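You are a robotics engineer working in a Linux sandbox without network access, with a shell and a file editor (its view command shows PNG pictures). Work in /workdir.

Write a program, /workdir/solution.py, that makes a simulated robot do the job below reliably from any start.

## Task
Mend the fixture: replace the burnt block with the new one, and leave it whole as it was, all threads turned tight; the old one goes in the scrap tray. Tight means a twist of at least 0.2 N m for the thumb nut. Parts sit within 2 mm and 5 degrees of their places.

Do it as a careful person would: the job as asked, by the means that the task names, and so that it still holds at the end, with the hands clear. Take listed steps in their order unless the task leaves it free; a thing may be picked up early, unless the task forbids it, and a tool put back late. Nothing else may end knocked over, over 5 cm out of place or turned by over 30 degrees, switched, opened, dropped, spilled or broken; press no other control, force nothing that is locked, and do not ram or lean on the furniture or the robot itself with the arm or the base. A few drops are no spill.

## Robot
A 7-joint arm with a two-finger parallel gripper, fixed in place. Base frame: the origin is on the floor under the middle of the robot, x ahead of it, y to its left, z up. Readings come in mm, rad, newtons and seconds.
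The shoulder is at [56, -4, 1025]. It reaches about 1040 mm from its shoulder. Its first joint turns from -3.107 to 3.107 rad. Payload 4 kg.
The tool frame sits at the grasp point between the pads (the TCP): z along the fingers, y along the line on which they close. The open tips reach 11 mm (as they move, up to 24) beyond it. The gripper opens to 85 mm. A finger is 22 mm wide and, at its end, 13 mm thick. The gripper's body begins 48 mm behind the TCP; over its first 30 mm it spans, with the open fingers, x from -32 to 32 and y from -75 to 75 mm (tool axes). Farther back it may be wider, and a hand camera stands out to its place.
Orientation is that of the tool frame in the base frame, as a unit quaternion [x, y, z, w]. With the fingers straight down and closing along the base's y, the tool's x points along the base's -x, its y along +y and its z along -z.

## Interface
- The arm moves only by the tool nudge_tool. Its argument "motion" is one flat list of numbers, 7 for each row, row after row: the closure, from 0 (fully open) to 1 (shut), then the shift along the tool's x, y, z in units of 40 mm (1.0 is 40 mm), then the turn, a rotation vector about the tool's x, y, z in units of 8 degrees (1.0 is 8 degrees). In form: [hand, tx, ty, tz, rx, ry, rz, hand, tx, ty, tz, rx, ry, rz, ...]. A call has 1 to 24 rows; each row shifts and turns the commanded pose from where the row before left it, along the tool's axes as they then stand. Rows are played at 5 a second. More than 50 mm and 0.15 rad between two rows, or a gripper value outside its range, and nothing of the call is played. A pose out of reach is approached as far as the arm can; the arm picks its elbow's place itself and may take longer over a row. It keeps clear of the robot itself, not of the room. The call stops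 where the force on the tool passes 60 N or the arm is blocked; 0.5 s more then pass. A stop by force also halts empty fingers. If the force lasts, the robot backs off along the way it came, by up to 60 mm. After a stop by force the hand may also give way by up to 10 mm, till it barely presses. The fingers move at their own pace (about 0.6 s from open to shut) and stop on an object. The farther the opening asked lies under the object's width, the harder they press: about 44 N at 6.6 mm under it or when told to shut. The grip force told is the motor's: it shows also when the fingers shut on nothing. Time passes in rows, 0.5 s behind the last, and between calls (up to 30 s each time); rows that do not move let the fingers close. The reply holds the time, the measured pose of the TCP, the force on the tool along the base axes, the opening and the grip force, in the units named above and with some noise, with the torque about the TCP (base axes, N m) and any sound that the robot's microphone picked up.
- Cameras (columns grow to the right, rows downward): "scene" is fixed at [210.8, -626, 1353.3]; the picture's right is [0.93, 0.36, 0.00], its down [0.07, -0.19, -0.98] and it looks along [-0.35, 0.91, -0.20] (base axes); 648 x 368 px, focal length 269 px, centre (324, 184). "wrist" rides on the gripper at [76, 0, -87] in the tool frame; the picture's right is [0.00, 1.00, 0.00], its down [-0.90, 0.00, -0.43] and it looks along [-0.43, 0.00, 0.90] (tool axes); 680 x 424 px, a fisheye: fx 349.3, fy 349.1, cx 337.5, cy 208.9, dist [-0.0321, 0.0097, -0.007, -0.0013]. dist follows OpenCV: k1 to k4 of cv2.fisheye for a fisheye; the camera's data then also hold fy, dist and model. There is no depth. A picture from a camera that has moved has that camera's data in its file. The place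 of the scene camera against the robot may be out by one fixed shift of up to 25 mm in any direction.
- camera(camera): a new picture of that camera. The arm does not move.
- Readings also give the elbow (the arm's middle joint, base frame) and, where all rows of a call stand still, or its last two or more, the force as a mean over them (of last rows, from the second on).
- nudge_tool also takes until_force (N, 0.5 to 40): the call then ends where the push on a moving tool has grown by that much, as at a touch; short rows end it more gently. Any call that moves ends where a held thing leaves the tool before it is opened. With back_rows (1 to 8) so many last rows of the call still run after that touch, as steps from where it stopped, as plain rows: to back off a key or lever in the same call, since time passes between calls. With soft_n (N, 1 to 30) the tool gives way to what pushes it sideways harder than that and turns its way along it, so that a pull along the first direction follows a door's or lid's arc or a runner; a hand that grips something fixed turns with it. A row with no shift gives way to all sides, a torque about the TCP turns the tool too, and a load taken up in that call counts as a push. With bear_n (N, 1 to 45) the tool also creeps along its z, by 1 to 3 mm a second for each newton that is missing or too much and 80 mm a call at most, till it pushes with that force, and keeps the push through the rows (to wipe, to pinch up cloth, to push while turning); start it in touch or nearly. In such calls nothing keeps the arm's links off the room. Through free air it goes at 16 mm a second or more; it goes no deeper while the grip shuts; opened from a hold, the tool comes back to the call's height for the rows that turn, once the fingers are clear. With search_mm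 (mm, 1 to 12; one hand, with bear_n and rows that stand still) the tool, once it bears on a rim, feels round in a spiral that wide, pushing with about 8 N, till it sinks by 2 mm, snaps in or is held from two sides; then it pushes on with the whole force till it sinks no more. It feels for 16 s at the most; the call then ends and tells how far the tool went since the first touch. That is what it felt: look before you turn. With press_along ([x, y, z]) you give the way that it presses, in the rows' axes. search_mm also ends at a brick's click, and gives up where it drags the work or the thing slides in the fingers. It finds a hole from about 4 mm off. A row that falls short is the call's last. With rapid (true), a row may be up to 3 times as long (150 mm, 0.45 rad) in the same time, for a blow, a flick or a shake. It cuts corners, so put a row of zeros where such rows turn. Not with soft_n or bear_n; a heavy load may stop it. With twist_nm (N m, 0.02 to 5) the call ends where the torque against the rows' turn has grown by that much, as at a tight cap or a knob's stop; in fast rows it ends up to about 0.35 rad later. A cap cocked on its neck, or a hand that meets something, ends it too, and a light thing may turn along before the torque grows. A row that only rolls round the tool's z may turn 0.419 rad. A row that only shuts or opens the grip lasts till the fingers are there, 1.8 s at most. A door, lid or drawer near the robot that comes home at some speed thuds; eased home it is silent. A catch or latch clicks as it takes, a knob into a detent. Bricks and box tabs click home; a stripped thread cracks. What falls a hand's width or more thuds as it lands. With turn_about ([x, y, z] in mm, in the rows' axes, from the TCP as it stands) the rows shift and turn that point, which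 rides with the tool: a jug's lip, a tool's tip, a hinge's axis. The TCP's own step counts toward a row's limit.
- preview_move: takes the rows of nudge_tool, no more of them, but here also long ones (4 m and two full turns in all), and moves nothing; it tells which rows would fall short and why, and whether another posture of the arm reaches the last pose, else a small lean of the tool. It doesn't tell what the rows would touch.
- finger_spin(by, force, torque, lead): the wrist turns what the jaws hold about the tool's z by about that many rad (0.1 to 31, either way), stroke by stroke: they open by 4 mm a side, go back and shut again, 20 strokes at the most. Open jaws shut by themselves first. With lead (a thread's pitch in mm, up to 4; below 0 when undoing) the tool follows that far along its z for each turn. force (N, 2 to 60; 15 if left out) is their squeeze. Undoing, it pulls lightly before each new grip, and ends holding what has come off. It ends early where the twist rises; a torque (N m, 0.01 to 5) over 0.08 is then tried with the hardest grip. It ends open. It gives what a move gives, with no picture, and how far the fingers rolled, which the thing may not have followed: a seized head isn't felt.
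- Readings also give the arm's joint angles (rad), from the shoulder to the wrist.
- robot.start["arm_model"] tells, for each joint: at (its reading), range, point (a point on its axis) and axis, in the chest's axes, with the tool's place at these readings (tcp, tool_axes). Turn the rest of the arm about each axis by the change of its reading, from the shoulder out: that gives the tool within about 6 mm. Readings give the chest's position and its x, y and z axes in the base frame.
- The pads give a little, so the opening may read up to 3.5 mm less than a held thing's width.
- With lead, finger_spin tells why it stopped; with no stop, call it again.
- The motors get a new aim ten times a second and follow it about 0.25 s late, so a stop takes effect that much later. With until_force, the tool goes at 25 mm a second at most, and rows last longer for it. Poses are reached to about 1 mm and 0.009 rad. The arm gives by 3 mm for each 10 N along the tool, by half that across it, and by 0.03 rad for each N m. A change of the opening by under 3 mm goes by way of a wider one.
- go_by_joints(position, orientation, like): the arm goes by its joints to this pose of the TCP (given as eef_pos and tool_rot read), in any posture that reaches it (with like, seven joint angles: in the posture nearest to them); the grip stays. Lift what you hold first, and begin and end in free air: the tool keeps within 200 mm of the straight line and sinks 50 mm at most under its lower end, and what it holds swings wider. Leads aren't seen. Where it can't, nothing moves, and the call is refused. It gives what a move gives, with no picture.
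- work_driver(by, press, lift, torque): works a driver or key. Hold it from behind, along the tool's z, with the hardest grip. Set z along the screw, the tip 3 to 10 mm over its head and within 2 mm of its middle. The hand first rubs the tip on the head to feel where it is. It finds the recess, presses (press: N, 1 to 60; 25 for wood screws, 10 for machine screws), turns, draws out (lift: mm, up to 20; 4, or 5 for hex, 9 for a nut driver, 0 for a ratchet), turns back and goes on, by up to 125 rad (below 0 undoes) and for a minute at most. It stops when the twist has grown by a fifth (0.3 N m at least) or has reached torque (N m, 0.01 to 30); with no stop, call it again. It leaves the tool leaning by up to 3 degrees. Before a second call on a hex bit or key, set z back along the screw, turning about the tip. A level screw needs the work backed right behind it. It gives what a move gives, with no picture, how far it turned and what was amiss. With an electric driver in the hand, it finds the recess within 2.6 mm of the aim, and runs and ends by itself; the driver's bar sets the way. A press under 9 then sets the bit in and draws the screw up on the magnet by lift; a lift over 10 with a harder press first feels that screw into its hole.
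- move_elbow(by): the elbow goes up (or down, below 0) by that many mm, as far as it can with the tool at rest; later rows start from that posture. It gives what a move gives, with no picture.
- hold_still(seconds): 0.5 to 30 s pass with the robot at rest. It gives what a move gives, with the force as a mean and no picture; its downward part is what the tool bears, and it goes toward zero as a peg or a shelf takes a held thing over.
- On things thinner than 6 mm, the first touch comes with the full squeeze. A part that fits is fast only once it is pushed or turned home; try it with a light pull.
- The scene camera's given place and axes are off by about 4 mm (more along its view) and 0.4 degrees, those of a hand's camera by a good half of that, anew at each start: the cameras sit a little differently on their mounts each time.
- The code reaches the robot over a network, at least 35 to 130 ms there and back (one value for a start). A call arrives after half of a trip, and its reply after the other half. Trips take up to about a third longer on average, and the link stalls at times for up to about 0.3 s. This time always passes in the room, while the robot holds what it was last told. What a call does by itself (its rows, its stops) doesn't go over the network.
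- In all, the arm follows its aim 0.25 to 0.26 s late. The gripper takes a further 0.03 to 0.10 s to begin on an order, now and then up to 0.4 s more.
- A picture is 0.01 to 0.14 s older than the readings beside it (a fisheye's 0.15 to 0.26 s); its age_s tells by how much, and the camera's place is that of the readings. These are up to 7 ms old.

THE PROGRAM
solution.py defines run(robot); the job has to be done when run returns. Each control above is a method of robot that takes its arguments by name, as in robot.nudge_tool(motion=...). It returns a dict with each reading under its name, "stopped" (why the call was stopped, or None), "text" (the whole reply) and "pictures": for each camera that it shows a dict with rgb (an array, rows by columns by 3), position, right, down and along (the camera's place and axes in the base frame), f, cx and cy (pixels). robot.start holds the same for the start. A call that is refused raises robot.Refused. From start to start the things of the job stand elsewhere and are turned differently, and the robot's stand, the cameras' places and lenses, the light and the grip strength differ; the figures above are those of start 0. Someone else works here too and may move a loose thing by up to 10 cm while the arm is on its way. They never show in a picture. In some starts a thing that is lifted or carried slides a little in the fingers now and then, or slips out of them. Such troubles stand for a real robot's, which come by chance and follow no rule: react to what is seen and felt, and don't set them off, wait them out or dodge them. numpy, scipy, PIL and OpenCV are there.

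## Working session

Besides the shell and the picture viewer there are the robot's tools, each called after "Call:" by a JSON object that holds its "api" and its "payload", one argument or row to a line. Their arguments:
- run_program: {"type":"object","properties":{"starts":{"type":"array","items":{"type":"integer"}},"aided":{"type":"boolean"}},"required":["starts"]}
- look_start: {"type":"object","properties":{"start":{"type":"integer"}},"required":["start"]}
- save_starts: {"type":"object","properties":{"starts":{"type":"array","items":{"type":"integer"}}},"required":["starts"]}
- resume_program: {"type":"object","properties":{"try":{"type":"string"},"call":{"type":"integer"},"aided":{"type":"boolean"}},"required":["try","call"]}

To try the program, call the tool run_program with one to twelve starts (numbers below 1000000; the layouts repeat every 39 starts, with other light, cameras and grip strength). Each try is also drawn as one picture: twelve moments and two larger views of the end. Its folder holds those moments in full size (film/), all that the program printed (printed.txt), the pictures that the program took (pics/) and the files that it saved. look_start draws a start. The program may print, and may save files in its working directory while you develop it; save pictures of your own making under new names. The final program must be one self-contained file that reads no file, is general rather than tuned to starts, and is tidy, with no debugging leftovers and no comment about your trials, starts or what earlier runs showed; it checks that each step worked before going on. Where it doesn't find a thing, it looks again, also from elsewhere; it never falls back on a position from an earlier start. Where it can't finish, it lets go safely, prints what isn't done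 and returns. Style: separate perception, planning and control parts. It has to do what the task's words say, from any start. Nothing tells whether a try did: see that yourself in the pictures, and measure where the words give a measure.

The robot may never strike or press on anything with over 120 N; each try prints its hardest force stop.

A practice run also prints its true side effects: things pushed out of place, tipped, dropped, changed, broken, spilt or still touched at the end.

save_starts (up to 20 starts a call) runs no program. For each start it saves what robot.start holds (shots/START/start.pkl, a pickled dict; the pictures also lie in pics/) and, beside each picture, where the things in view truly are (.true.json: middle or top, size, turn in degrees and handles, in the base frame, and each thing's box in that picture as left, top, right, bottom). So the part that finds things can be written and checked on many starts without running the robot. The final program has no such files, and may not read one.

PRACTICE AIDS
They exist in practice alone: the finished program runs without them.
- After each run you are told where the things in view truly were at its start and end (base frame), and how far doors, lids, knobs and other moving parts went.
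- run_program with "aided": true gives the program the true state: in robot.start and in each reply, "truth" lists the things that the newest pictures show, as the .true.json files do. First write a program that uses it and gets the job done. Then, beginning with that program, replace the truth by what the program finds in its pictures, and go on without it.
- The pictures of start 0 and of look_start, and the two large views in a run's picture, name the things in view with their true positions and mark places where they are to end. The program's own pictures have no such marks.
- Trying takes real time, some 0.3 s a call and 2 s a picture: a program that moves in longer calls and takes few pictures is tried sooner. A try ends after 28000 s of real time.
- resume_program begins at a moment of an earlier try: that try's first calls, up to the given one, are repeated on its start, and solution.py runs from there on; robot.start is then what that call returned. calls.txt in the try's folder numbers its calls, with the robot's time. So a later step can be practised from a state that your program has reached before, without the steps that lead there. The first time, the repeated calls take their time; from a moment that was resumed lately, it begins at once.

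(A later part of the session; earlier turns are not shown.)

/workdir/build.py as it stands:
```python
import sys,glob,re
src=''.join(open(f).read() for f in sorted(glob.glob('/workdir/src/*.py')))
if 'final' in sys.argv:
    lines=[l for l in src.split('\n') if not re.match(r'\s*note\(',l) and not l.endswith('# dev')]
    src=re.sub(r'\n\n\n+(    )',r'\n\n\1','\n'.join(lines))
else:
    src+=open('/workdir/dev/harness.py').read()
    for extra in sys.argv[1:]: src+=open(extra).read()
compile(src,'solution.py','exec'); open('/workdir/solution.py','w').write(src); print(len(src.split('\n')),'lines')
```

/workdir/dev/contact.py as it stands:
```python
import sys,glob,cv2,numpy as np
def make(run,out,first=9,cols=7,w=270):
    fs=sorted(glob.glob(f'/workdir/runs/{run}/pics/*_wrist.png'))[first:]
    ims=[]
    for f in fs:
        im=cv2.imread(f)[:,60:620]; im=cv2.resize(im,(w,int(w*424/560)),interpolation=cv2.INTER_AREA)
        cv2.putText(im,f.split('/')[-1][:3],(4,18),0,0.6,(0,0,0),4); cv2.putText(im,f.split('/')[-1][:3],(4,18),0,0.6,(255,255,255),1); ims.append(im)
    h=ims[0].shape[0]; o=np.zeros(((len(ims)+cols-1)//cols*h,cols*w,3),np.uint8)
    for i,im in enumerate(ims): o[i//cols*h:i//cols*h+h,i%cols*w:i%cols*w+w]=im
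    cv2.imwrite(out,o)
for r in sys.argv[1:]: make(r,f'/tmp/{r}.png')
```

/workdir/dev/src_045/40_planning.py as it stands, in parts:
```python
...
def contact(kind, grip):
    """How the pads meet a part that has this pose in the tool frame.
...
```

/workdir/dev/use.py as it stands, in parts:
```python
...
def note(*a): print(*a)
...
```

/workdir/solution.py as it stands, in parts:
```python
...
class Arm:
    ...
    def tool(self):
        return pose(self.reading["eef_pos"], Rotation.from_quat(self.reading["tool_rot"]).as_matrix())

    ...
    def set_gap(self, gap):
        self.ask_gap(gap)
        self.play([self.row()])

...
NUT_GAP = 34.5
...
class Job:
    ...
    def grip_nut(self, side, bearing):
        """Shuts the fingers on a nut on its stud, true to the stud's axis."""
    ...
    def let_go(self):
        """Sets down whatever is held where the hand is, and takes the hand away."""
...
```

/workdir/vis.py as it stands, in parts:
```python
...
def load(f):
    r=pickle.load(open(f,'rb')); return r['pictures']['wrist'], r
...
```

```bash
cd /workdir && for d in runs/023*; do grep -E "NUT|spin" $d/notes.txt | cut -c1-200; echo; done
cat > dev/p_tight4.py <<'E'

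# whole job, then a set twist on each nut with its true angle before and after
_job_run = _run
def _run(robot):
    jobs = []
    init = Job.__init__
    def new_init(self, r):
        init(self, r); jobs.append(self)
    Job.__init__ = new_init
    _job_run(robot)
    job = jobs[0]; arm = job.arm
    def yaw():
        t = robot.camera(camera="wrist").get("truth"); t = t["things"] if isinstance(t, dict) else t
        return min([x for x in t if "nut" in x["name"]], key=lambda x: np.hypot(*(np.array(x["centre"][:2]) - arm.tool[:2, 3])))["yaw"]
    for side in (-1, 1):
        job.grip_nut(side, 0); ys = [yaw()]
        for tq in (0.22, 0.35):
            job.grip_nut(side, 0)
            arm.reading = robot.finger_spin(by=1.0, force=15, torque=tq, lead=1)
            note("spin", tq, arm.reading["text"].split("chest axes")[-1]); ys.append(yaw())
        arm.set_gap(NUT_GAP)
        note("YAWS", side, ys)
    job.let_go()
E
python3 build.py dev/p_tight4.py
```

```text
[42] NUT at start thumb nut [210.0, 671.0, 807.0] -45.00
[96] NUT parked thumb nut [280.0, 728.0, 793.0] -132.00
[100] NUT at start thumb nut [275.0, 606.0, 807.0] -45.00
[151] NUT parked thumb nut [330.0, 677.0, 793.0] -139.00
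[223] NUT seated thumb nut [210.0, 671.0, 807.0] -148.00
[290] NUT seated thumb nut [275.0, 606.0, 807.0] -158.00
[308] NUT tight thumb nut [210.0, 671.0, 807.0] 177.00
[312] spin 0.22 : [[1.0, 0.0, 0.0], [0.0, 1.0, 0.0], [0.0, 0.0, 1.0]] | fingers rolled: 0.035 | strokes: 2 | stopped: the twist at the wrist rose to the torque asked for
[313] NUT after spin thumb nut [210.0, 671.0, 807.0] 178.00
[318] spin 0.35 : [[1.0, 0.0, 0.0], [0.0, 1.0, 0.0], [0.0, 0.0, 1.0]] | fingers rolled: 0.017 | strokes: 2 | stopped: the twist at the wrist rose to the torque asked for
[319] NUT after spin thumb nut [210.0, 671.0, 807.0] 178.00
[340] NUT tight thumb nut [275.0, 606.0, 807.0] 170.00
[345] spin 0.22 : [[1.0, 0.0, 0.0], [0.0, 1.0, 0.0], [0.0, 0.0, 1.0]] | fingers rolled: 0.035 | strokes: 2 | stopped: the twist at the wrist rose to the torque asked for
[346] NUT after spin thumb nut [275.0, 606.0, 807.0] 171.00
[351] spin 0.35 : [[1.0, 0.0, 0.0], [0.0, 1.0, 0.0], [0.0, 0.0, 1.0]] | fingers rolled: 0.017 | strokes: 2 | stopped: the twist at the wrist rose to the torque asked for
[352] NUT after spin thumb nut [275.0, 606.0, 807.0] 171.00
[364] NUT undo 8 mz -0.24 thumb nut [210.0, 671.0, 807.0] -173.00
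[369] NUT undo 16 mz -0.18 thumb nut [210.0, 671.0, 807.0] -165.00
[374] NUT undo 24 mz -0.02 thumb nut [210.0, 671.0, 807.0] -157.00
[379] NUT undo 32 mz -0.03 thumb nut [210.0, 671.0, 807.0] -149.00
[384] NUT undo 40 mz -0.02 thumb nut [210.0, 671.0, 807.0] -141.00
[389] NUT undo 48 mz -0.01 thumb nut [210.0, 671.0, 807.0] -133.00
[394] NUT undo 56 mz -0.00 thumb nut [210.0, 671.0, 807.0] -125.00
[399] NUT undo 64 mz 0.01 thumb nut [210.0, 671.0, 807.0] -117.00
[404] NUT undo 72 mz -0.01 thumb nut [210.0, 671.0, 807.0] -109.00
[409] NUT undo 80 mz -0.02 thumb nut [210.0, 671.0, 807.0] -101.00
[414] NUT undo 88 mz 0.01 thumb nut [210.0, 671.0, 807.0] -93.00
[419] NUT undo 96 mz -0.01 thumb nut [210.0, 671.0, 807.0] -85.00

[37] NUT at start thumb nut [210.0, 600.0, 807.0] -45.00
[90] NUT parked thumb nut [281.0, 658.0, 793.0] -131.00
[97] NUT at start thumb nut [275.0, 535.0, 807.0] -45.00
[148] NUT parked thumb nut [332.0, 607.0, 793.0] -139.00
[216] NUT seated thumb nut [210.0, 600.0, 807.0] -149.00
[288] NUT seated thumb nut [275.0, 535.0, 807.0] -160.00
[306] NUT tight thumb nut [210.0, 600.0, 807.0] 176.00
[311] spin 0.22 : [[1.0, 0.0, 0.0], [0.0, 1.0, 0.0], [0.0, 0.0, 1.0]] | fingers rolled: 0.017 | strokes: 2 | stopped: the twist at the wrist rose to the torque asked for
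[312] NUT after spin thumb nut [210.0, 600.0, 807.0] 177.00
[316] spin 0.35 : [[1.0, 0.0, 0.0], [0.0, 1.0, 0.0], [0.0, 0.0, 1.0]] | fingers rolled: 0.017 | strokes: 2 | stopped: the twist at the wrist rose to the torque asked for
[317] NUT after spin thumb nut [210.0, 600.0, 807.0] 177.00
[337] NUT tight thumb nut [275.0, 535.0, 807.0] 166.00
[341] spin 0.22 : [[1.0, 0.0, 0.0], [0.0, 1.0, 0.0], [0.0, 0.0, 1.0]] | fingers rolled: 0.017 | strokes: 2 | stopped: the twist at the wrist rose to the torque asked for
[342] NUT after spin thumb nut [275.0, 535.0, 807.0] 169.00
[345] spin 0.35 : [[1.0, 0.0, 0.0], [0.0, 1.0, 0.0], [0.0, 0.0, 1.0]] | fingers rolled: 0.017 | strokes: 2 | stopped: the twist at the wrist rose to the torque asked for
[346] NUT after spin thumb nut [275.0, 535.0, 807.0] 169.00
[356] NUT undo 8 mz -0.15 thumb nut [210.0, 600.0, 807.0] -175.00
[361] NUT undo 16 mz -0.10 thumb nut [210.0, 600.0, 807.0] -167.00
[366] NUT undo 24 mz -0.02 thumb nut [210.0, 600.0, 807.0] -158.00
[371] NUT undo 32 mz -0.03 thumb nut [210.0, 600.0, 807.0] -150.00
[376] NUT undo 40 mz 0.00 thumb nut [210.0, 600.0, 807.0] -142.00
[381] NUT undo 48 mz -0.02 thumb nut [210.0, 600.0, 807.0] -134.00
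[386] NUT undo 56 mz -0.03 thumb nut [210.0, 600.0, 807.0] -126.00
[391] NUT undo 64 mz 0.00 thumb nut [210.0, 600.0, 807.0] -118.00
[396] NUT undo 72 mz 0.01 thumb nut [210.0, 600.0, 807.0] -110.00
[401] NUT undo 80 mz 0.02 thumb nut [210.0, 600.0, 807.0] -102.00
[406] NUT undo 88 mz -0.01 thumb nut [210.0, 600.0, 807.0] -93.00
[411] NUT undo 96 mz -0.02 thumb nut [210.0, 600.0, 807.0] -85.00

1797 lines
```

Call:
{"api": "run_program", "payload": {
  "starts": [2003,2020,20,2067,2140,2084,2131,2139,2058,2102,15,2134],
  "aided": true
}}

```text
start 2003: the program ran to its end; ended at 938 s after 550 calls; force stops 0; side effects: none; picture: runs/047_start2003/film.png
truly, at the start (base frame, mm): new block middle [367.0, 337.0, 763.0], turned -48.0 degrees; clamp plate middle [278.0, 462.0, 795.0], turned -45.0 degrees; thumb nut middle [245.0, 494.0, 807.0], turned -45.0 degrees; thumb nut middle [310.0, 429.0, 807.0], turned -45.0 degrees; burnt block middle [278.0, 462.0, 798.0], turned -45.0 degrees; scrap tray top [503.0, 427.0, 754.0], turned -48.0 degrees; scrap tray middle [503.0, 427.0, 765.0], turned -48.0 degrees
truly, at the end (base frame, mm): new block middle [278.0, 462.0, 798.0], turned -45.0 degrees; clamp plate middle [278.0, 461.0, 795.0], turned -45.0 degrees; thumb nut middle [245.0, 494.0, 807.0], turned 33.0 degrees; thumb nut middle [310.0, 429.0, 807.0], turned -172.0 degrees; burnt block middle [504.0, 427.0, 767.0], turned -66.0 degrees; scrap tray top [503.0, 427.0, 754.0], turned -48.0 degrees; scrap tray middle [503.0, 427.0, 765.0], turned -48.0 degrees
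The fixture is mended.

start 2020: the program ran to its end; ended at 860 s after 473 calls; force stops 0; side effects: none; picture: runs/047_start2020/film.png
truly, at the start (base frame, mm): new block middle [315.0, 522.0, 763.0], turned -52.0 degrees; clamp plate middle [243.0, 639.0, 795.0], turned -45.0 degrees; thumb nut middle [210.0, 671.0, 807.0], turned -45.0 degrees; thumb nut middle [275.0, 606.0, 807.0], turned -45.0 degrees; scrap tray top [492.0, 552.0, 754.0], turned -47.0 degrees
truly, at the end (base frame, mm): new block middle [243.0, 639.0, 798.0], turned -45.0 degrees; clamp plate middle [243.0, 638.0, 795.0], turned -45.0 degrees; thumb nut middle [210.0, 671.0, 807.0], turned -176.0 degrees; thumb nut middle [275.0, 606.0, 807.0], turned 173.0 degrees; burnt block middle [489.0, 552.0, 767.0], turned -67.0 degrees; scrap tray top [492.0, 552.0, 754.0], turned -47.0 degrees; scrap tray middle [492.0, 552.0, 765.0], turned -47.0 degrees
The fixture is mended.

start 20: the program ran to its end; ended at 872 s after 494 calls; force stops 0; side effects: none; picture: runs/047_start20/film.png
truly, at the start (base frame, mm): new block middle [387.0, 590.0, 763.0], turned 138.0 degrees; clamp plate middle [243.0, 639.0, 795.0], turned -45.0 degrees; thumb nut middle [210.0, 671.0, 807.0], turned -45.0 degrees; thumb nut middle [275.0, 606.0, 807.0], turned -45.0 degrees; burnt block middle [243.0, 639.0, 798.0], turned -45.0 degrees; scrap tray top [498.0, 495.0, 754.0], turned 44.0 degrees
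truly, at the end (base frame, mm): new block middle [243.0, 638.0, 798.0], turned 135.0 degrees; clamp plate middle [243.0, 638.0, 795.0], turned -45.0 degrees; thumb nut middle [210.0, 671.0, 807.0], turned -172.0 degrees; thumb nut middle [275.0, 606.0, 807.0], turned 173.0 degrees; burnt block middle [498.0, 496.0, 767.0], turned -71.0 degrees; scrap tray top [498.0, 495.0, 754.0], turned 44.0 degrees; scrap tray middle [498.0, 495.0, 765.0], turned 44.0 degrees; leaflet middle [35.0, 961.0, 883.0], turned -37.0 degrees
The fixture is mended.

start 2067: the program ran to its end; ended at 843 s after 494 calls; force stops 0; side effects: none; picture: runs/047_start2067/film.png
truly, at the start (base frame, mm): new block middle [397.0, 328.0, 763.0], turned 139.0 degrees; clamp plate middle [278.0, 462.0, 795.0], turned -45.0 degrees; thumb nut middle [245.0, 494.0, 807.0], turned -45.0 degrees; thumb nut middle [310.0, 429.0, 807.0], turned -45.0 degrees; burnt block middle [278.0, 462.0, 798.0], turned -45.0 degrees; scrap tray top [557.0, 301.0, 754.0], turned -43.0 degrees
truly, at the end (base frame, mm): new block middle [278.0, 462.0, 798.0], turned 135.0 degrees; clamp plate middle [277.0, 462.0, 795.0], turned -45.0 degrees; thumb nut middle [245.0, 494.0, 807.0], turned 32.0 degrees; thumb nut middle [310.0, 429.0, 807.0], turned 172.0 degrees; burnt block middle [557.0, 302.0, 767.0], turned -78.0 degrees; scrap tray top [557.0, 301.0, 754.0], turned -43.0 degrees; scrap tray middle [557.0, 301.0, 765.0], turned -43.0 degrees
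The fixture is mended.

start 2140: the program ran to its end; ended at 967 s after 526 calls; force stops 0; side effects: none; picture: runs/047_start2140/film.png
truly, at the start (base frame, mm): new block middle [397.0, 510.0, 763.0], turned 107.0 degrees; clamp plate middle [278.0, 603.0, 795.0], turned -45.0 degrees; thumb nut middle [245.0, 636.0, 807.0], turned -45.0 degrees; thumb nut middle [310.0, 571.0, 807.0], turned -45.0 degrees; burnt block middle [278.0, 603.0, 798.0], turned -45.0 degrees; scrap tray top [543.0, 419.0, 754.0], turned -57.0 degrees; scrap tray middle [543.0, 419.0, 765.0], turned -57.0 degrees
truly, at the end (base frame, mm): new block middle [278.0, 603.0, 798.0], turned 135.0 degrees; clamp plate middle [278.0, 603.0, 795.0], turned -46.0 degrees; thumb nut middle [245.0, 636.0, 807.0], turned 30.0 degrees; thumb nut middle [310.0, 571.0, 807.0], turned 167.0 degrees; burnt block middle [542.0, 418.0, 767.0], turned -74.0 degrees; scrap tray top [543.0, 419.0, 754.0], turned -57.0 degrees; scrap tray middle [543.0, 419.0, 765.0], turned -57.0 degrees; leaflet middle [77.0, 931.0, 883.0], turned -33.0 degrees
The fixture is mended.

start 2084: the program ran to its end; ended at 825 s after 499 calls; force stops 0; side effects: none; picture: runs/047_start2084/film.png
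truly, at the start (base frame, mm): new block middle [209.0, 429.0, 763.0], turned 167.0 degrees; clamp plate middle [136.0, 532.0, 795.0], turned -45.0 degrees; thumb nut middle [104.0, 565.0, 807.0], turned -45.0 degrees; thumb nut middle [169.0, 500.0, 807.0], turned -45.0 degrees; burnt block middle [136.0, 532.0, 798.0], turned -45.0 degrees; scrap tray top [444.0, 380.0, 754.0], turned -48.0 degrees
truly, at the end (base frame, mm): new block middle [136.0, 533.0, 798.0], turned 135.0 degrees; clamp plate middle [136.0, 532.0, 795.0], turned -45.0 degrees; thumb nut middle [104.0, 565.0, 807.0], turned -169.0 degrees; thumb nut middle [169.0, 500.0, 807.0], turned -179.0 degrees; burnt block middle [444.0, 382.0, 767.0], turned -82.0 degrees; scrap tray top [445.0, 380.0, 754.0], turned -48.0 degrees; scrap tray middle [445.0, 380.0, 765.0], turned -48.0 degrees
The fixture is mended.

start 2131: the program ran to its end; ended at 816 s after 472 calls; force stops 0; side effects: none; picture: runs/047_start2131/film.png
truly, at the start (base frame, mm): new block middle [354.0, 332.0, 763.0], turned 124.0 degrees; clamp plate middle [278.0, 462.0, 795.0], turned -45.0 degrees; thumb nut middle [245.0, 494.0, 807.0], turned -45.0 degrees; thumb nut middle [310.0, 429.0, 807.0], turned -45.0 degrees; burnt block middle [278.0, 462.0, 798.0], turned -45.0 degrees; scrap tray top [494.0, 357.0, 754.0], turned 125.0 degrees
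truly, at the end (base frame, mm): new block middle [278.0, 462.0, 798.0], turned 135.0 degrees; clamp plate middle [277.0, 462.0, 795.0], turned -45.0 degrees; thumb nut middle [245.0, 494.0, 807.0], turned 27.0 degrees; thumb nut middle [310.0, 429.0, 807.0], turned -169.0 degrees; burnt block middle [494.0, 359.0, 767.0], turned -71.0 degrees; scrap tray top [494.0, 357.0, 754.0], turned 125.0 degrees; scrap tray middle [494.0, 357.0, 765.0], turned 125.0 degrees
The fixture is mended.

start 2139: the program ran to its end; ended at 870 s after 501 calls; force stops 0; side effects: none; picture: runs/047_start2139/film.png
truly, at the start (base frame, mm): new block middle [477.0, 487.0, 763.0], turned 35.0 degrees; clamp plate middle [313.0, 568.0, 795.0], turned -45.0 degrees; thumb nut middle [281.0, 600.0, 807.0], turned -45.0 degrees; thumb nut middle [346.0, 535.0, 807.0], turned -45.0 degrees; burnt block middle [313.0, 568.0, 798.0], turned -45.0 degrees; scrap tray top [582.0, 377.0, 754.0], turned -26.0 degrees
truly, at the end (base frame, mm): new block middle [313.0, 568.0, 798.0], turned 135.0 degrees; clamp plate middle [313.0, 567.0, 795.0], turned -45.0 degrees; thumb nut middle [281.0, 600.0, 807.0], turned 30.0 degrees; thumb nut middle [346.0, 535.0, 807.0], turned 177.0 degrees; burnt block middle [580.0, 376.0, 767.0], turned -75.0 degrees; scrap tray top [582.0, 377.0, 754.0], turned -26.0 degrees; scrap tray middle [582.0, 377.0, 765.0], turned -26.0 degrees
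The fixture is mended.

start 2058: the program ran to its end; ended at 994 s after 566 calls; force stops 0; side effects: none; picture: runs/047_start2058/film.png
truly, at the start (base frame, mm): new block middle [318.0, 508.0, 763.0], turned -122.0 degrees; clamp plate middle [207.0, 603.0, 795.0], turned -45.0 degrees; thumb nut middle [175.0, 636.0, 807.0], turned -45.0 degrees; thumb nut middle [240.0, 571.0, 807.0], turned -45.0 degrees; burnt block middle [207.0, 603.0, 798.0], turned -45.0 degrees; scrap tray top [507.0, 434.0, 754.0], turned -41.0 degrees; scrap tray middle [507.0, 434.0, 765.0], turned -41.0 degrees
truly, at the end (base frame, mm): new block middle [207.0, 603.0, 798.0], turned -45.0 degrees; clamp plate middle [207.0, 603.0, 795.0], turned -45.0 degrees; thumb nut middle [175.0, 636.0, 807.0], turned -162.0 degrees; thumb nut middle [240.0, 571.0, 807.0], turned -172.0 degrees; burnt block middle [505.0, 433.0, 767.0], turned -77.0 degrees; scrap tray top [507.0, 434.0, 754.0], turned -41.0 degrees; scrap tray middle [507.0, 434.0, 765.0], turned -41.0 degrees
The fixture is mended.

start 2102: the program ran to its end; ended at 1082 s after 606 calls; force stops 0; side effects: none; picture: runs/047_start2102/film.png
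truly, at the start (base frame, mm): new block middle [439.0, 417.0, 763.0], turned -139.0 degrees; clamp plate middle [278.0, 462.0, 795.0], turned -45.0 degrees; thumb nut middle [245.0, 494.0, 807.0], turned -45.0 degrees; thumb nut middle [310.0, 429.0, 807.0], turned -45.0 degrees; burnt block middle [278.0, 462.0, 798.0], turned -45.0 degrees; scrap tray top [559.0, 300.0, 754.0], turned -16.0 degrees; scrap tray middle [559.0, 300.0, 765.0], turned -16.0 degrees
truly, at the end (base frame, mm): new block middle [277.0, 462.0, 798.0], turned -45.0 degrees; clamp plate middle [278.0, 461.0, 795.0], turned -45.0 degrees; thumb nut middle [245.0, 494.0, 807.0], turned 37.0 degrees; thumb nut middle [310.0, 429.0, 807.0], turned -139.0 degrees; burnt block middle [559.0, 301.0, 767.0], turned -79.0 degrees; scrap tray top [559.0, 300.0, 754.0], turned -16.0 degrees; scrap tray middle [559.0, 300.0, 765.0], turned -16.0 degrees; leaflet middle [70.0, 788.0, 883.0], turned -32.0 degrees
The fixture is mended.

start 15: the program ran to its end; ended at 894 s after 468 calls; force stops 0; side effects: none; picture: runs/047_start15/film.png
truly, at the start (base frame, mm): new block middle [399.0, 420.0, 763.0], turned -21.0 degrees; clamp plate middle [243.0, 497.0, 795.0], turned -45.0 degrees; thumb nut middle [210.0, 530.0, 807.0], turned -45.0 degrees; thumb nut middle [275.0, 465.0, 807.0], turned -45.0 degrees; burnt block middle [243.0, 497.0, 798.0], turned -45.0 degrees; scrap tray top [497.0, 313.0, 754.0], turned 119.0 degrees; scrap tray middle [497.0, 313.0, 765.0], turned 119.0 degrees
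truly, at the end (base frame, mm): new block middle [242.0, 497.0, 798.0], turned -45.0 degrees; clamp plate middle [242.0, 497.0, 795.0], turned -45.0 degrees; thumb nut middle [210.0, 530.0, 807.0], turned 42.0 degrees; thumb nut middle [275.0, 465.0, 807.0], turned 176.0 degrees; burnt block middle [496.0, 314.0, 767.0], turned -79.0 degrees; scrap tray top [497.0, 313.0, 754.0], turned 119.0 degrees; scrap tray middle [497.0, 313.0, 765.0], turned 119.0 degrees
The fixture is mended.

start 2134: the program ran to its end; ended at 890 s after 540 calls; force stops 0; side effects: none; picture: runs/047_start2134/film.png
truly, at the start (base frame, mm): new block middle [473.0, 544.0, 763.0], turned -155.0 degrees; clamp plate middle [278.0, 532.0, 795.0], turned -45.0 degrees; thumb nut middle [245.0, 565.0, 807.0], turned -45.0 degrees; thumb nut middle [310.0, 500.0, 807.0], turned -45.0 degrees; burnt block middle [278.0, 532.0, 798.0], turned -45.0 degrees; scrap tray top [511.0, 412.0, 754.0], turned -56.0 degrees; scrap tray middle [511.0, 412.0, 765.0], turned -56.0 degrees
truly, at the end (base frame, mm): new block middle [278.0, 533.0, 798.0], turned 135.0 degrees; clamp plate middle [277.0, 532.0, 795.0], turned -45.0 degrees; thumb nut middle [245.0, 565.0, 807.0], turned 32.0 degrees; thumb nut middle [310.0, 500.0, 807.0], turned 174.0 degrees; burnt block middle [509.0, 410.0, 767.0], turned -70.0 degrees; scrap tray top [511.0, 412.0, 754.0], turned -56.0 degrees; scrap tray middle [511.0, 412.0, 765.0], turned -56.0 degrees
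The fixture is mended.
```

```bash
cd /workdir && python3 build.py final && md5sum solution.py && grep -E "YAWS" runs/047_*/notes.txt | sed 's/runs.047_//;s/.notes.txt//' ; grep -hE "\] spin" runs/047_*/notes.txt | sed 's/.*spin \([0-9.]*\).*fingers rolled/\1 rolled/' | sort | uniq -c; grep -E "MISHAP|NO ROOM" runs/047_*/notes.txt | cut -c1-130
```

```text
1713 lines
80592107a8c5951f1a041c0d3f459d73  solution.py
start15:[450] YAWS -1 [42.0, 42.0, 42.0]
start15:[466] YAWS 1 [176.0, 176.0, 176.0]
start20:[473] YAWS -1 [-172.0, -172.0, -172.0]
start20:[491] YAWS 1 [173.0, 173.0, 173.0]
start2003:[529] YAWS -1 [35.0, 34.0, 33.0]
start2003:[548] YAWS 1 [-174.0, -171.0, -172.0]
start2020:[451] YAWS -1 [-174.0, -176.0, -176.0]
start2020:[471] YAWS 1 [168.0, 172.0, 173.0]
start2058:[543] YAWS -1 [-162.0, -162.0, -162.0]
start2058:[563] YAWS 1 [-171.0, -171.0, -172.0]
start2067:[470] YAWS -1 [32.0, 32.0, 32.0]
start2067:[492] YAWS 1 [174.0, 174.0, 172.0]
start2084:[475] YAWS -1 [-166.0, -168.0, -169.0]
start2084:[496] YAWS 1 [174.0, 178.0, -179.0]
start2102:[585] YAWS -1 [38.0, 38.0, 37.0]
start2102:[604] YAWS 1 [-146.0, -142.0, -139.0]
start2131:[452] YAWS -1 [30.0, 27.0, 27.0]
start2131:[470] YAWS 1 [-170.0, -170.0, -169.0]
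start2134:[515] YAWS -1 [33.0, 33.0, 32.0]
start2134:[538] YAWS 1 [176.0, 175.0, 174.0]
start2139:[478] YAWS -1 [32.0, 31.0, 30.0]
start2139:[499] YAWS 1 [177.0, 177.0, 177.0]
start2140:[502] YAWS -1 [32.0, 30.0, 30.0]
start2140:[524] YAWS 1 [164.0, 167.0, 167.0]
      9 0.22 rolled: 0.0 | strokes: 2 | stopped: the twist at the wrist rose to the torque asked for
      1 0.22 rolled: 0.0 | strokes: 3 | stopped: the twist at the wrist rose to the torque asked for
     10 0.22 rolled: 0.017 | strokes: 2 | stopped: the twist at the wrist rose to the torque asked for
      1 0.22 rolled: 0.087 | strokes: 3 | stopped: the twist at the wrist rose to the torque asked for
      1 0.22 rolled: 0.367 | strokes: 3 | stopped: the twist at the wrist rose to the torque asked for
      2 0.22 rolled: 0.489 | strokes: 2 | stopped: the twist at the wrist rose to the torque asked for
      2 0.35 rolled: 0.0 | strokes: 2 | stopped: the twist at the wrist rose to the torque asked for
     16 0.35 rolled: 0.017 | strokes: 2 | stopped: the twist at the wrist rose to the torque asked for
      1 0.35 rolled: 0.262 | strokes: 2 | stopped: the twist at the wrist rose to the torque asked for
      1 0.35 rolled: 0.349 | strokes: 2 | stopped: the twist at the wrist rose to the torque asked for
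      1 0.35 rolled: 0.384 | strokes: 2 | stopped: the twist at the wrist rose to the torque asked for
      1 0.35 rolled: 0.489 | strokes: 2 | stopped: the twist at the wrist rose to the torque asked for
      2 0.35 rolled: 0.995 | strokes: 2
runs/047_start2058/notes.txt:[125] MISHAP the part left the fingers t: 282.7 | eef_pos: [240.9, 569.7, 849.5] | tool_rot: [-0.236,
runs/047_start2058/notes.txt:[150] MISHAP the part left the fingers t: 308.6 | eef_pos: [243.0, 638.4, 845.3] | tool_rot: [0.383, 
runs/047_start2058/notes.txt:[185] MISHAP the clamp plate had to be laid out first t: 377.7 | eef_pos: [265.0, 634.4, 859.8] | too
runs/047_start2058/notes.txt:[215] MISHAP the part left the fingers t: 415.4 | eef_pos: [207.8, 601.8, 852.9] | tool_rot: [0.924, 
runs/047_start2102/notes.txt:[239] MISHAP the part left the fingers t: 404.1 | eef_pos: [277.2, 462.4, 844.8] | tool_rot: [0.385, 
runs/047_start2102/notes.txt:[276] MISHAP the clamp plate had to be laid out first t: 464.8 | eef_pos: [304.9, 465.5, 870.8] | too
runs/047_start2102/notes.txt:[309] MISHAP the clamp plate had to be laid out first t: 528.0 | eef_pos: [337.0, 492.4, 864.6] | too
runs/047_start2102/notes.txt:[347] MISHAP the right thumb nut had to be laid out first t: 585.0 | eef_pos: [367.7, 499.9, 856.7] |
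```

Call:
{"api": "run_program", "payload": {
  "starts": [738444,762893,59321,71559,950696,41201,193855,666467,682763,881506,927618,171644],
  "aided": false
}}

```text
start 738444: the program ran to its end; ended at 794 s after 498 calls; force stops 0; side effects: none; picture: runs/048_start738444/film.png
truly, at the start (base frame, mm): new block middle [302.0, 305.0, 763.0], turned 156.0 degrees; clamp plate middle [207.0, 462.0, 795.0], turned -45.0 degrees; thumb nut middle [175.0, 494.0, 807.0], turned -45.0 degrees; thumb nut middle [240.0, 429.0, 807.0], turned -45.0 degrees; burnt block middle [207.0, 462.0, 798.0], turned -45.0 degrees; scrap tray top [411.0, 375.0, 754.0], turned -102.0 degrees
truly, at the end (base frame, mm): new block middle [207.0, 462.0, 798.0], turned 135.0 degrees; clamp plate middle [207.0, 461.0, 795.0], turned -45.0 degrees; thumb nut middle [175.0, 494.0, 807.0], turned 46.0 degrees; thumb nut middle [240.0, 429.0, 807.0], turned 167.0 degrees; burnt block middle [413.0, 375.0, 767.0], turned -70.0 degrees; scrap tray top [411.0, 375.0, 754.0], turned -102.0 degrees; scrap tray middle [411.0, 375.0, 765.0], turned -102.0 degrees
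The fixture is mended.

start 762893: the program ran to its end; ended at 727 s after 423 calls; force stops 0; side effects: none; picture: runs/048_start762893/film.png
truly, at the start (base frame, mm): new block middle [367.0, 337.0, 763.0], turned -48.0 degrees; clamp plate middle [278.0, 462.0, 795.0], turned -45.0 degrees; thumb nut middle [245.0, 494.0, 807.0], turned -45.0 degrees; thumb nut middle [310.0, 429.0, 807.0], turned -45.0 degrees; burnt block middle [278.0, 462.0, 798.0], turned -45.0 degrees; scrap tray top [503.0, 427.0, 754.0], turned -48.0 degrees; leaflet middle [60.0, 818.0, 883.0], turned -34.0 degrees
truly, at the end (base frame, mm): new block middle [278.0, 462.0, 798.0], turned -45.0 degrees; clamp plate middle [278.0, 462.0, 795.0], turned -46.0 degrees; thumb nut middle [245.0, 494.0, 807.0], turned 38.0 degrees; thumb nut middle [310.0, 429.0, 807.0], turned -176.0 degrees; burnt block middle [503.0, 427.0, 767.0], turned -66.0 degrees; scrap tray top [503.0, 427.0, 754.0], turned -48.0 degrees; scrap tray middle [503.0, 427.0, 765.0], turned -48.0 degrees; leaflet middle [60.0, 818.0, 883.0], turned -34.0 degrees
The fixture is mended.

start 59321: the program ran to its end; ended at 831 s after 504 calls; force stops 0; side effects: none; picture: runs/048_start59321/film.png
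truly, at the start (base frame, mm): new block middle [365.0, 453.0, 763.0], turned 145.0 degrees; clamp plate middle [313.0, 568.0, 795.0], turned -45.0 degrees; thumb nut middle [281.0, 600.0, 807.0], turned -45.0 degrees; thumb nut middle [346.0, 535.0, 807.0], turned -45.0 degrees; burnt block middle [313.0, 568.0, 798.0], turned -45.0 degrees; scrap tray top [543.0, 468.0, 754.0], turned 158.0 degrees; scrap tray middle [543.0, 468.0, 765.0], turned 158.0 degrees
truly, at the end (base frame, mm): new block middle [313.0, 568.0, 798.0], turned 135.0 degrees; clamp plate middle [313.0, 568.0, 795.0], turned -45.0 degrees; thumb nut middle [281.0, 600.0, 807.0], turned 28.0 degrees; thumb nut middle [346.0, 535.0, 807.0], turned 173.0 degrees; burnt block middle [542.0, 467.0, 767.0], turned -67.0 degrees; scrap tray top [543.0, 468.0, 754.0], turned 158.0 degrees; scrap tray middle [543.0, 468.0, 765.0], turned 158.0 degrees
The fixture is mended.

start 71559: the program ran to its end; ended at 791 s after 463 calls; force stops 0; side effects: none; picture: runs/048_start71559/film.png
truly, at the start (base frame, mm): new block middle [477.0, 487.0, 763.0], turned 35.0 degrees; clamp plate middle [313.0, 568.0, 795.0], turned -45.0 degrees; thumb nut middle [281.0, 600.0, 807.0], turned -45.0 degrees; thumb nut middle [346.0, 535.0, 807.0], turned -45.0 degrees; burnt block middle [313.0, 568.0, 798.0], turned -45.0 degrees; scrap tray top [582.0, 377.0, 754.0], turned -26.0 degrees
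truly, at the end (base frame, mm): new block middle [313.0, 568.0, 798.0], turned 135.0 degrees; clamp plate middle [313.0, 567.0, 795.0], turned -45.0 degrees; thumb nut middle [281.0, 600.0, 807.0], turned 39.0 degrees; thumb nut middle [346.0, 535.0, 807.0], turned 177.0 degrees; burnt block middle [580.0, 377.0, 767.0], turned -75.0 degrees; scrap tray top [582.0, 377.0, 754.0], turned -26.0 degrees; scrap tray middle [582.0, 377.0, 765.0], turned -26.0 degrees
The fixture is mended.

start 950696: the program ran to its end; ended at 855 s after 523 calls; force stops 0; side effects: none; picture: runs/048_start950696/film.png
truly, at the start (base frame, mm): new block middle [105.0, 768.0, 763.0], turned -94.0 degrees; clamp plate middle [136.0, 603.0, 795.0], turned -45.0 degrees; thumb nut middle [104.0, 636.0, 807.0], turned -45.0 degrees; thumb nut middle [169.0, 571.0, 807.0], turned -45.0 degrees; burnt block middle [136.0, 603.0, 798.0], turned -45.0 degrees; scrap tray top [342.0, 490.0, 754.0], turned -42.0 degrees; scrap tray middle [342.0, 490.0, 765.0], turned -42.0 degrees
truly, at the end (base frame, mm): new block middle [137.0, 603.0, 798.0], turned -45.0 degrees; clamp plate middle [137.0, 603.0, 795.0], turned -45.0 degrees; thumb nut middle [104.0, 636.0, 807.0], turned -166.0 degrees; thumb nut middle [169.0, 571.0, 807.0], turned 179.0 degrees; burnt block middle [342.0, 491.0, 767.0], turned -68.0 degrees; scrap tray top [342.0, 490.0, 754.0], turned -42.0 degrees; scrap tray middle [342.0, 490.0, 765.0], turned -42.0 degrees
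The fixture is mended.

start 41201: the program ran to its end; ended at 799 s after 484 calls; force stops 0; side effects: none; picture: runs/048_start41201/film.png
truly, at the start (base frame, mm): new block middle [209.0, 429.0, 763.0], turned 167.0 degrees; clamp plate middle [136.0, 532.0, 795.0], turned -45.0 degrees; thumb nut middle [104.0, 565.0, 807.0], turned -45.0 degrees; thumb nut middle [169.0, 500.0, 807.0], turned -45.0 degrees; burnt block middle [136.0, 532.0, 798.0], turned -45.0 degrees; scrap tray top [444.0, 380.0, 754.0], turned -48.0 degrees
truly, at the end (base frame, mm): new block middle [136.0, 533.0, 798.0], turned 135.0 degrees; clamp plate middle [136.0, 533.0, 795.0], turned -45.0 degrees; thumb nut middle [104.0, 565.0, 807.0], turned -172.0 degrees; thumb nut middle [169.0, 500.0, 807.0], turned 174.0 degrees; burnt block middle [443.0, 379.0, 767.0], turned -82.0 degrees; scrap tray top [445.0, 380.0, 754.0], turned -48.0 degrees; scrap tray middle [445.0, 380.0, 765.0], turned -48.0 degrees
The fixture is mended.

start 193855: the program ran to its end; ended at 835 s after 491 calls; force stops 0; side effects: none; picture: runs/048_start193855/film.png
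truly, at the start (base frame, mm): new block middle [354.0, 332.0, 763.0], turned 124.0 degrees; clamp plate middle [278.0, 462.0, 795.0], turned -45.0 degrees; thumb nut middle [245.0, 494.0, 807.0], turned -45.0 degrees; thumb nut middle [310.0, 429.0, 807.0], turned -45.0 degrees; burnt block middle [278.0, 462.0, 798.0], turned -45.0 degrees; scrap tray top [494.0, 357.0, 754.0], turned 125.0 degrees; scrap tray middle [494.0, 357.0, 765.0], turned 125.0 degrees
truly, at the end (base frame, mm): new block middle [278.0, 461.0, 798.0], turned 135.0 degrees; clamp plate middle [277.0, 462.0, 795.0], turned -45.0 degrees; thumb nut middle [245.0, 494.0, 807.0], turned 39.0 degrees; thumb nut middle [310.0, 429.0, 807.0], turned 178.0 degrees; burnt block middle [494.0, 358.0, 767.0], turned -70.0 degrees; scrap tray top [494.0, 357.0, 754.0], turned 125.0 degrees; scrap tray middle [494.0, 357.0, 765.0], turned 125.0 degrees
The fixture is mended.

start 666467: the program ran to its end; ended at 793 s after 491 calls; force stops 0; side effects: none; picture: runs/048_start666467/film.png
truly, at the start (base frame, mm): new block middle [439.0, 417.0, 763.0], turned -139.0 degrees; clamp plate middle [278.0, 462.0, 795.0], turned -45.0 degrees; thumb nut middle [245.0, 494.0, 807.0], turned -45.0 degrees; thumb nut middle [310.0, 429.0, 807.0], turned -45.0 degrees; burnt block middle [278.0, 462.0, 798.0], turned -45.0 degrees; scrap tray top [559.0, 300.0, 754.0], turned -16.0 degrees; leaflet middle [70.0, 788.0, 883.0], turned -32.0 degrees
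truly, at the end (base frame, mm): new block middle [278.0, 462.0, 798.0], turned -44.0 degrees; clamp plate middle [278.0, 461.0, 795.0], turned -46.0 degrees; thumb nut middle [245.0, 494.0, 807.0], turned 28.0 degrees; thumb nut middle [310.0, 429.0, 807.0], turned -176.0 degrees; burnt block middle [560.0, 300.0, 767.0], turned -79.0 degrees; scrap tray top [559.0, 300.0, 754.0], turned -16.0 degrees; scrap tray middle [559.0, 300.0, 765.0], turned -16.0 degrees; leaflet middle [70.0, 788.0, 883.0], turned -32.0 degrees
The fixture is mended.

start 682763: the program ran to its end; ended at 750 s after 458 calls; force stops 0; side effects: none; picture: runs/048_start682763/film.png
truly, at the start (base frame, mm): new block middle [404.0, 386.0, 763.0], turned -160.0 degrees; clamp plate middle [243.0, 426.0, 795.0], turned -45.0 degrees; thumb nut middle [210.0, 459.0, 807.0], turned -45.0 degrees; thumb nut middle [275.0, 394.0, 807.0], turned -45.0 degrees; burnt block middle [243.0, 426.0, 798.0], turned -45.0 degrees; scrap tray top [509.0, 227.0, 754.0], turned -53.0 degrees; leaflet middle [10.0, 785.0, 883.0], turned -34.0 degrees
truly, at the end (base frame, mm): new block middle [242.0, 426.0, 798.0], turned 135.0 degrees; clamp plate middle [242.0, 426.0, 795.0], turned -45.0 degrees; thumb nut middle [210.0, 459.0, 807.0], turned 41.0 degrees; thumb nut middle [275.0, 394.0, 807.0], turned 170.0 degrees; burnt block middle [507.0, 227.0, 767.0], turned -85.0 degrees; scrap tray top [509.0, 227.0, 754.0], turned -53.0 degrees; scrap tray middle [509.0, 227.0, 765.0], turned -53.0 degrees
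The fixture is mended.

start 881506: the program ran to its end; ended at 935 s after 577 calls; force stops 0; side effects: none; picture: runs/048_start881506/film.png
truly, at the start (base frame, mm): new block middle [473.0, 544.0, 763.0], turned -155.0 degrees; clamp plate middle [278.0, 532.0, 795.0], turned -45.0 degrees; thumb nut middle [245.0, 565.0, 807.0], turned -45.0 degrees; thumb nut middle [310.0, 500.0, 807.0], turned -45.0 degrees; burnt block middle [278.0, 532.0, 798.0], turned -45.0 degrees; scrap tray top [511.0, 412.0, 754.0], turned -56.0 degrees
truly, at the end (base frame, mm): new block middle [278.0, 532.0, 798.0], turned 135.0 degrees; clamp plate middle [278.0, 533.0, 795.0], turned -45.0 degrees; thumb nut middle [245.0, 565.0, 807.0], turned 27.0 degrees; thumb nut middle [310.0, 500.0, 807.0], turned 156.0 degrees; burnt block middle [510.0, 411.0, 767.0], turned -70.0 degrees; scrap tray top [511.0, 412.0, 754.0], turned -56.0 degrees; scrap tray middle [511.0, 412.0, 765.0], turned -56.0 degrees
The fixture is mended.

start 927618: the program ran to its end; ended at 753 s after 462 calls; force stops 0; side effects: none; picture: runs/048_start927618/film.png
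truly, at the start (base frame, mm): new block middle [500.0, 404.0, 763.0], turned -20.0 degrees; clamp plate middle [313.0, 497.0, 795.0], turned -45.0 degrees; thumb nut middle [281.0, 530.0, 807.0], turned -45.0 degrees; thumb nut middle [346.0, 465.0, 807.0], turned -45.0 degrees; burnt block middle [313.0, 497.0, 798.0], turned -45.0 degrees; scrap tray top [633.0, 339.0, 754.0], turned -33.0 degrees
truly, at the end (base frame, mm): new block middle [313.0, 497.0, 798.0], turned -45.0 degrees; clamp plate middle [313.0, 497.0, 795.0], turned -45.0 degrees; thumb nut middle [281.0, 530.0, 807.0], turned 35.0 degrees; thumb nut middle [346.0, 465.0, 807.0], turned -176.0 degrees; burnt block middle [632.0, 339.0, 767.0], turned -77.0 degrees; scrap tray top [633.0, 339.0, 754.0], turned -33.0 degrees; scrap tray middle [633.0, 339.0, 765.0], turned -33.0 degrees
The fixture is mended.

start 171644: the program ran to its end; ended at 849 s after 506 calls; force stops 0; side effects: none; picture: runs/048_start171644/film.png
truly, at the start (base frame, mm): new block middle [448.0, 596.0, 763.0], turned -71.0 degrees; clamp plate middle [278.0, 603.0, 795.0], turned -45.0 degrees; thumb nut middle [245.0, 636.0, 807.0], turned -45.0 degrees; thumb nut middle [310.0, 571.0, 807.0], turned -45.0 degrees; burnt block middle [278.0, 603.0, 798.0], turned -45.0 degrees; scrap tray top [568.0, 490.0, 754.0], turned -61.0 degrees
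truly, at the end (base frame, mm): new block middle [278.0, 603.0, 798.0], turned -45.0 degrees; clamp plate middle [278.0, 603.0, 795.0], turned -45.0 degrees; thumb nut middle [245.0, 636.0, 807.0], turned 35.0 degrees; thumb nut middle [310.0, 571.0, 807.0], turned 168.0 degrees; burnt block middle [567.0, 490.0, 767.0], turned -71.0 degrees; scrap tray top [568.0, 490.0, 754.0], turned -61.0 degrees; scrap tray middle [568.0, 490.0, 765.0], turned -61.0 degrees
The fixture is mended.
```

```bash
cd /workdir; for d in runs/048_*; do echo $d $(ls $d/pics/*_wrist.png | wc -l) $(cat $d/printed.txt); done
cat > dev/track_pics.py <<'E'
# for each picture: tool place in the fixture's frame (from the camera's data)
import sys,glob,json,numpy as np
for d in sorted(glob.glob('/workdir/runs/04[68]_*')):
    P=[]
    for f in sorted(glob.glob(d+'/pics/*_wrist.json')):
        j=json.load(open(f)); r,dn,a=(np.array(j[k]) for k in('right','down','along'))
        x=-0.90*dn-0.43*a; z=-0.43*dn+0.90*a
        P.append((f.split('/')[-1][:3],np.array(j['position'])-76*x+87*z))
    print(d.split('/')[-1],len(P),' '.join(f"{p[2]-785:.0f}" for n,p in P[9:]))
E
python3 dev/track_pics.py
```

```text
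runs/048_start171644 60 The fixture is mended.
runs/048_start193855 53 The fixture is mended.
runs/048_start41201 51 The fixture is mended.
runs/048_start59321 51 The fixture is mended.
runs/048_start666467 52 The fixture is mended.
runs/048_start682763 52 The fixture is mended.
runs/048_start71559 51 The fixture is mended.
runs/048_start738444 51 The fixture is mended.
runs/048_start762893 51 The fixture is mended.
runs/048_start881506 73 The fixture is mended.
runs/048_start927618 51 The fixture is mended.
runs/048_start950696 54 The fixture is mended.
046_start127852 62 90 43 28 60 43 28 61 61 44 42 27 59 62 56 100 16 1 95 57 21 49 32 59 60 45 55 44 32 41 25 115 117 83 86 85 84 45 57 26 59 60 47 65 47 60 59 48 66 47 60 118 103 101
046_start149104 52 95 42 27 59 43 27 59 60 44 41 27 60 59 56 100 19 1 94 58 21 49 32 58 59 45 57 33 25 58 62 47 65 47 59 61 47 65 52 46 60 119 100 99
046_start236500 50 86 44 28 59 43 28 60 59 44 43 27 59 61 56 103 14 -1 95 59 21 49 31 59 61 44 57 24 60 60 46 64 47 60 59 47 67 47 60 118 101 98
046_start252127 50 92 43 28 59 44 28 59 59 44 43 26 59 60 55 104 17 0 93 60 20 47 31 60 58 44 56 24 59 58 46 64 48 60 60 46 65 47 59 119 103 99
046_start389211 51 91 42 28 59 44 27 59 58 44 42 27 60 60 55 102 19 1 94 60 20 48 36 31 59 59 45 56 24 60 60 47 67 47 59 60 47 65 47 59 119 100 100
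046_start477095 50 92 45 29 60 46 28 59 60 44 43 27 59 60 56 102 19 1 94 61 21 49 31 59 59 45 57 25 60 61 47 68 48 60 59 47 66 47 60 118 102 100
046_start547464 50 90 42 28 58 42 27 60 58 45 42 26 59 60 55 100 17 -0 93 58 21 50 32 59 59 44 56 25 60 59 46 67 47 59 61 46 65 47 60 119 101 97
046_start656406 51 93 44 27 60 43 28 58 60 44 43 27 60 59 55 102 17 1 95 59 21 47 31 59 60 45 55 31 23 60 59 47 64 47 60 58 47 67 47 59 118 100 100
046_start679419 51 87 44 25 59 42 27 59 60 42 42 26 60 59 55 99 17 -0 94 60 20 48 36 59 59 44 54 43 24 57 60 47 65 46 58 59 46 65 46 58 116 100 99
046_start832049 61 90 44 27 59 44 28 59 62 44 42 26 60 58 55 105 14 2 94 60 21 48 36 31 59 59 45 55 32 24 61 60 81 85 85 84 83 86 85 85 48 68 50 61 58 46 65 49 44 59 121 97 101
046_start886990 51 91 43 28 59 44 28 59 59 44 44 26 58 59 55 100 16 -0 94 59 21 48 35 31 59 60 45 56 24 59 59 47 65 47 59 59 46 65 46 59 120 99 100
046_start944485 51 89 42 27 59 44 28 59 60 43 43 26 58 59 55 105 18 0 94 61 20 47 31 59 60 45 54 31 24 59 60 46 66 47 59 59 46 65 46 58 118 98 102
048_start171644 60 89 43 27 59 43 27 58 58 44 42 26 60 59 56 103 17 1 94 60 20 85 85 85 83 85 85 84 84 21 48 31 59 59 44 55 32 24 58 59 47 66 47 59 60 47 67 47 60 119 103 100
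048_start193855 53 92 44 27 59 44 27 59 61 43 40 26 59 58 56 104 15 0 94 59 21 46 33 59 60 44 55 32 23 59 60 46 64 53 47 59 58 47 65 52 47 59 118 102 101
048_start41201 51 98 45 28 60 44 28 59 59 44 42 26 59 58 56 102 17 -0 99 58 21 48 31 59 59 45 56 24 59 59 47 65 52 47 59 62 45 63 46 58 120 99 100
048_start59321 51 97 44 28 59 44 28 60 62 43 44 26 59 62 56 100 19 1 94 60 21 49 32 60 62 44 54 32 24 60 58 48 68 48 60 61 46 66 47 59 123 98 101
048_start666467 52 90 44 28 60 46 28 60 59 44 43 27 60 62 56 102 16 -0 94 60 22 50 38 32 60 61 45 55 31 24 60 58 47 67 48 59 60 47 67 47 59 121 97 102
048_start682763 52 93 41 27 59 45 28 59 59 44 43 26 60 60 56 103 16 -0 94 60 21 47 31 60 60 44 55 33 24 59 59 47 64 52 47 59 60 46 65 46 59 119 99 100
048_start71559 51 87 44 28 59 43 28 59 56 45 44 27 58 61 55 105 16 0 95 61 20 49 31 59 58 45 57 33 25 59 60 47 66 49 59 62 46 65 47 59 117 101 102
048_start738444 51 92 43 28 58 43 27 60 59 44 43 27 59 57 56 102 15 0 95 62 20 48 31 60 60 45 56 32 24 59 63 48 65 47 59 58 47 64 46 59 114 102 100
048_start762893 51 93 44 28 59 44 28 60 59 44 42 26 60 60 55 102 17 1 95 61 20 49 35 59 60 45 57 33 25 60 59 47 65 47 59 59 47 65 47 59 118 99 101
048_start881506 73 89 43 28 59 44 27 60 61 44 42 27 58 60 55 101 18 3 95 59 22 85 85 85 83 85 84 84 86 22 49 36 32 60 60 45 56 43 31 40 25 116 116 85 84 85 84 45 55 32 24 59 59 47 67 47 59 60 47 65 47 59 120 99 100
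048_start927618 51 88 43 26 60 44 28 58 59 44 41 25 58 60 55 103 16 0 93 60 20 49 31 60 59 44 55 32 25 58 60 47 66 46 59 60 48 63 47 59 121 99 98
048_start950696 54 88 42 27 57 43 27 59 57 43 42 27 59 59 55 103 16 -0 92 58 20 49 40 35 59 59 44 55 32 24 56 63 45 64 52 47 59 57 46 65 53 47 60 121 97 99
```

```bash
cd /workdir && python3 - <<'E'
import sys; sys.argv=['x']
exec(open('dev/contact.py').read())
make('048_start881506','/tmp/b.png',first=26)
make('048_start171644','/tmp/c.png',first=26)
E
```

```text
(no output)
```

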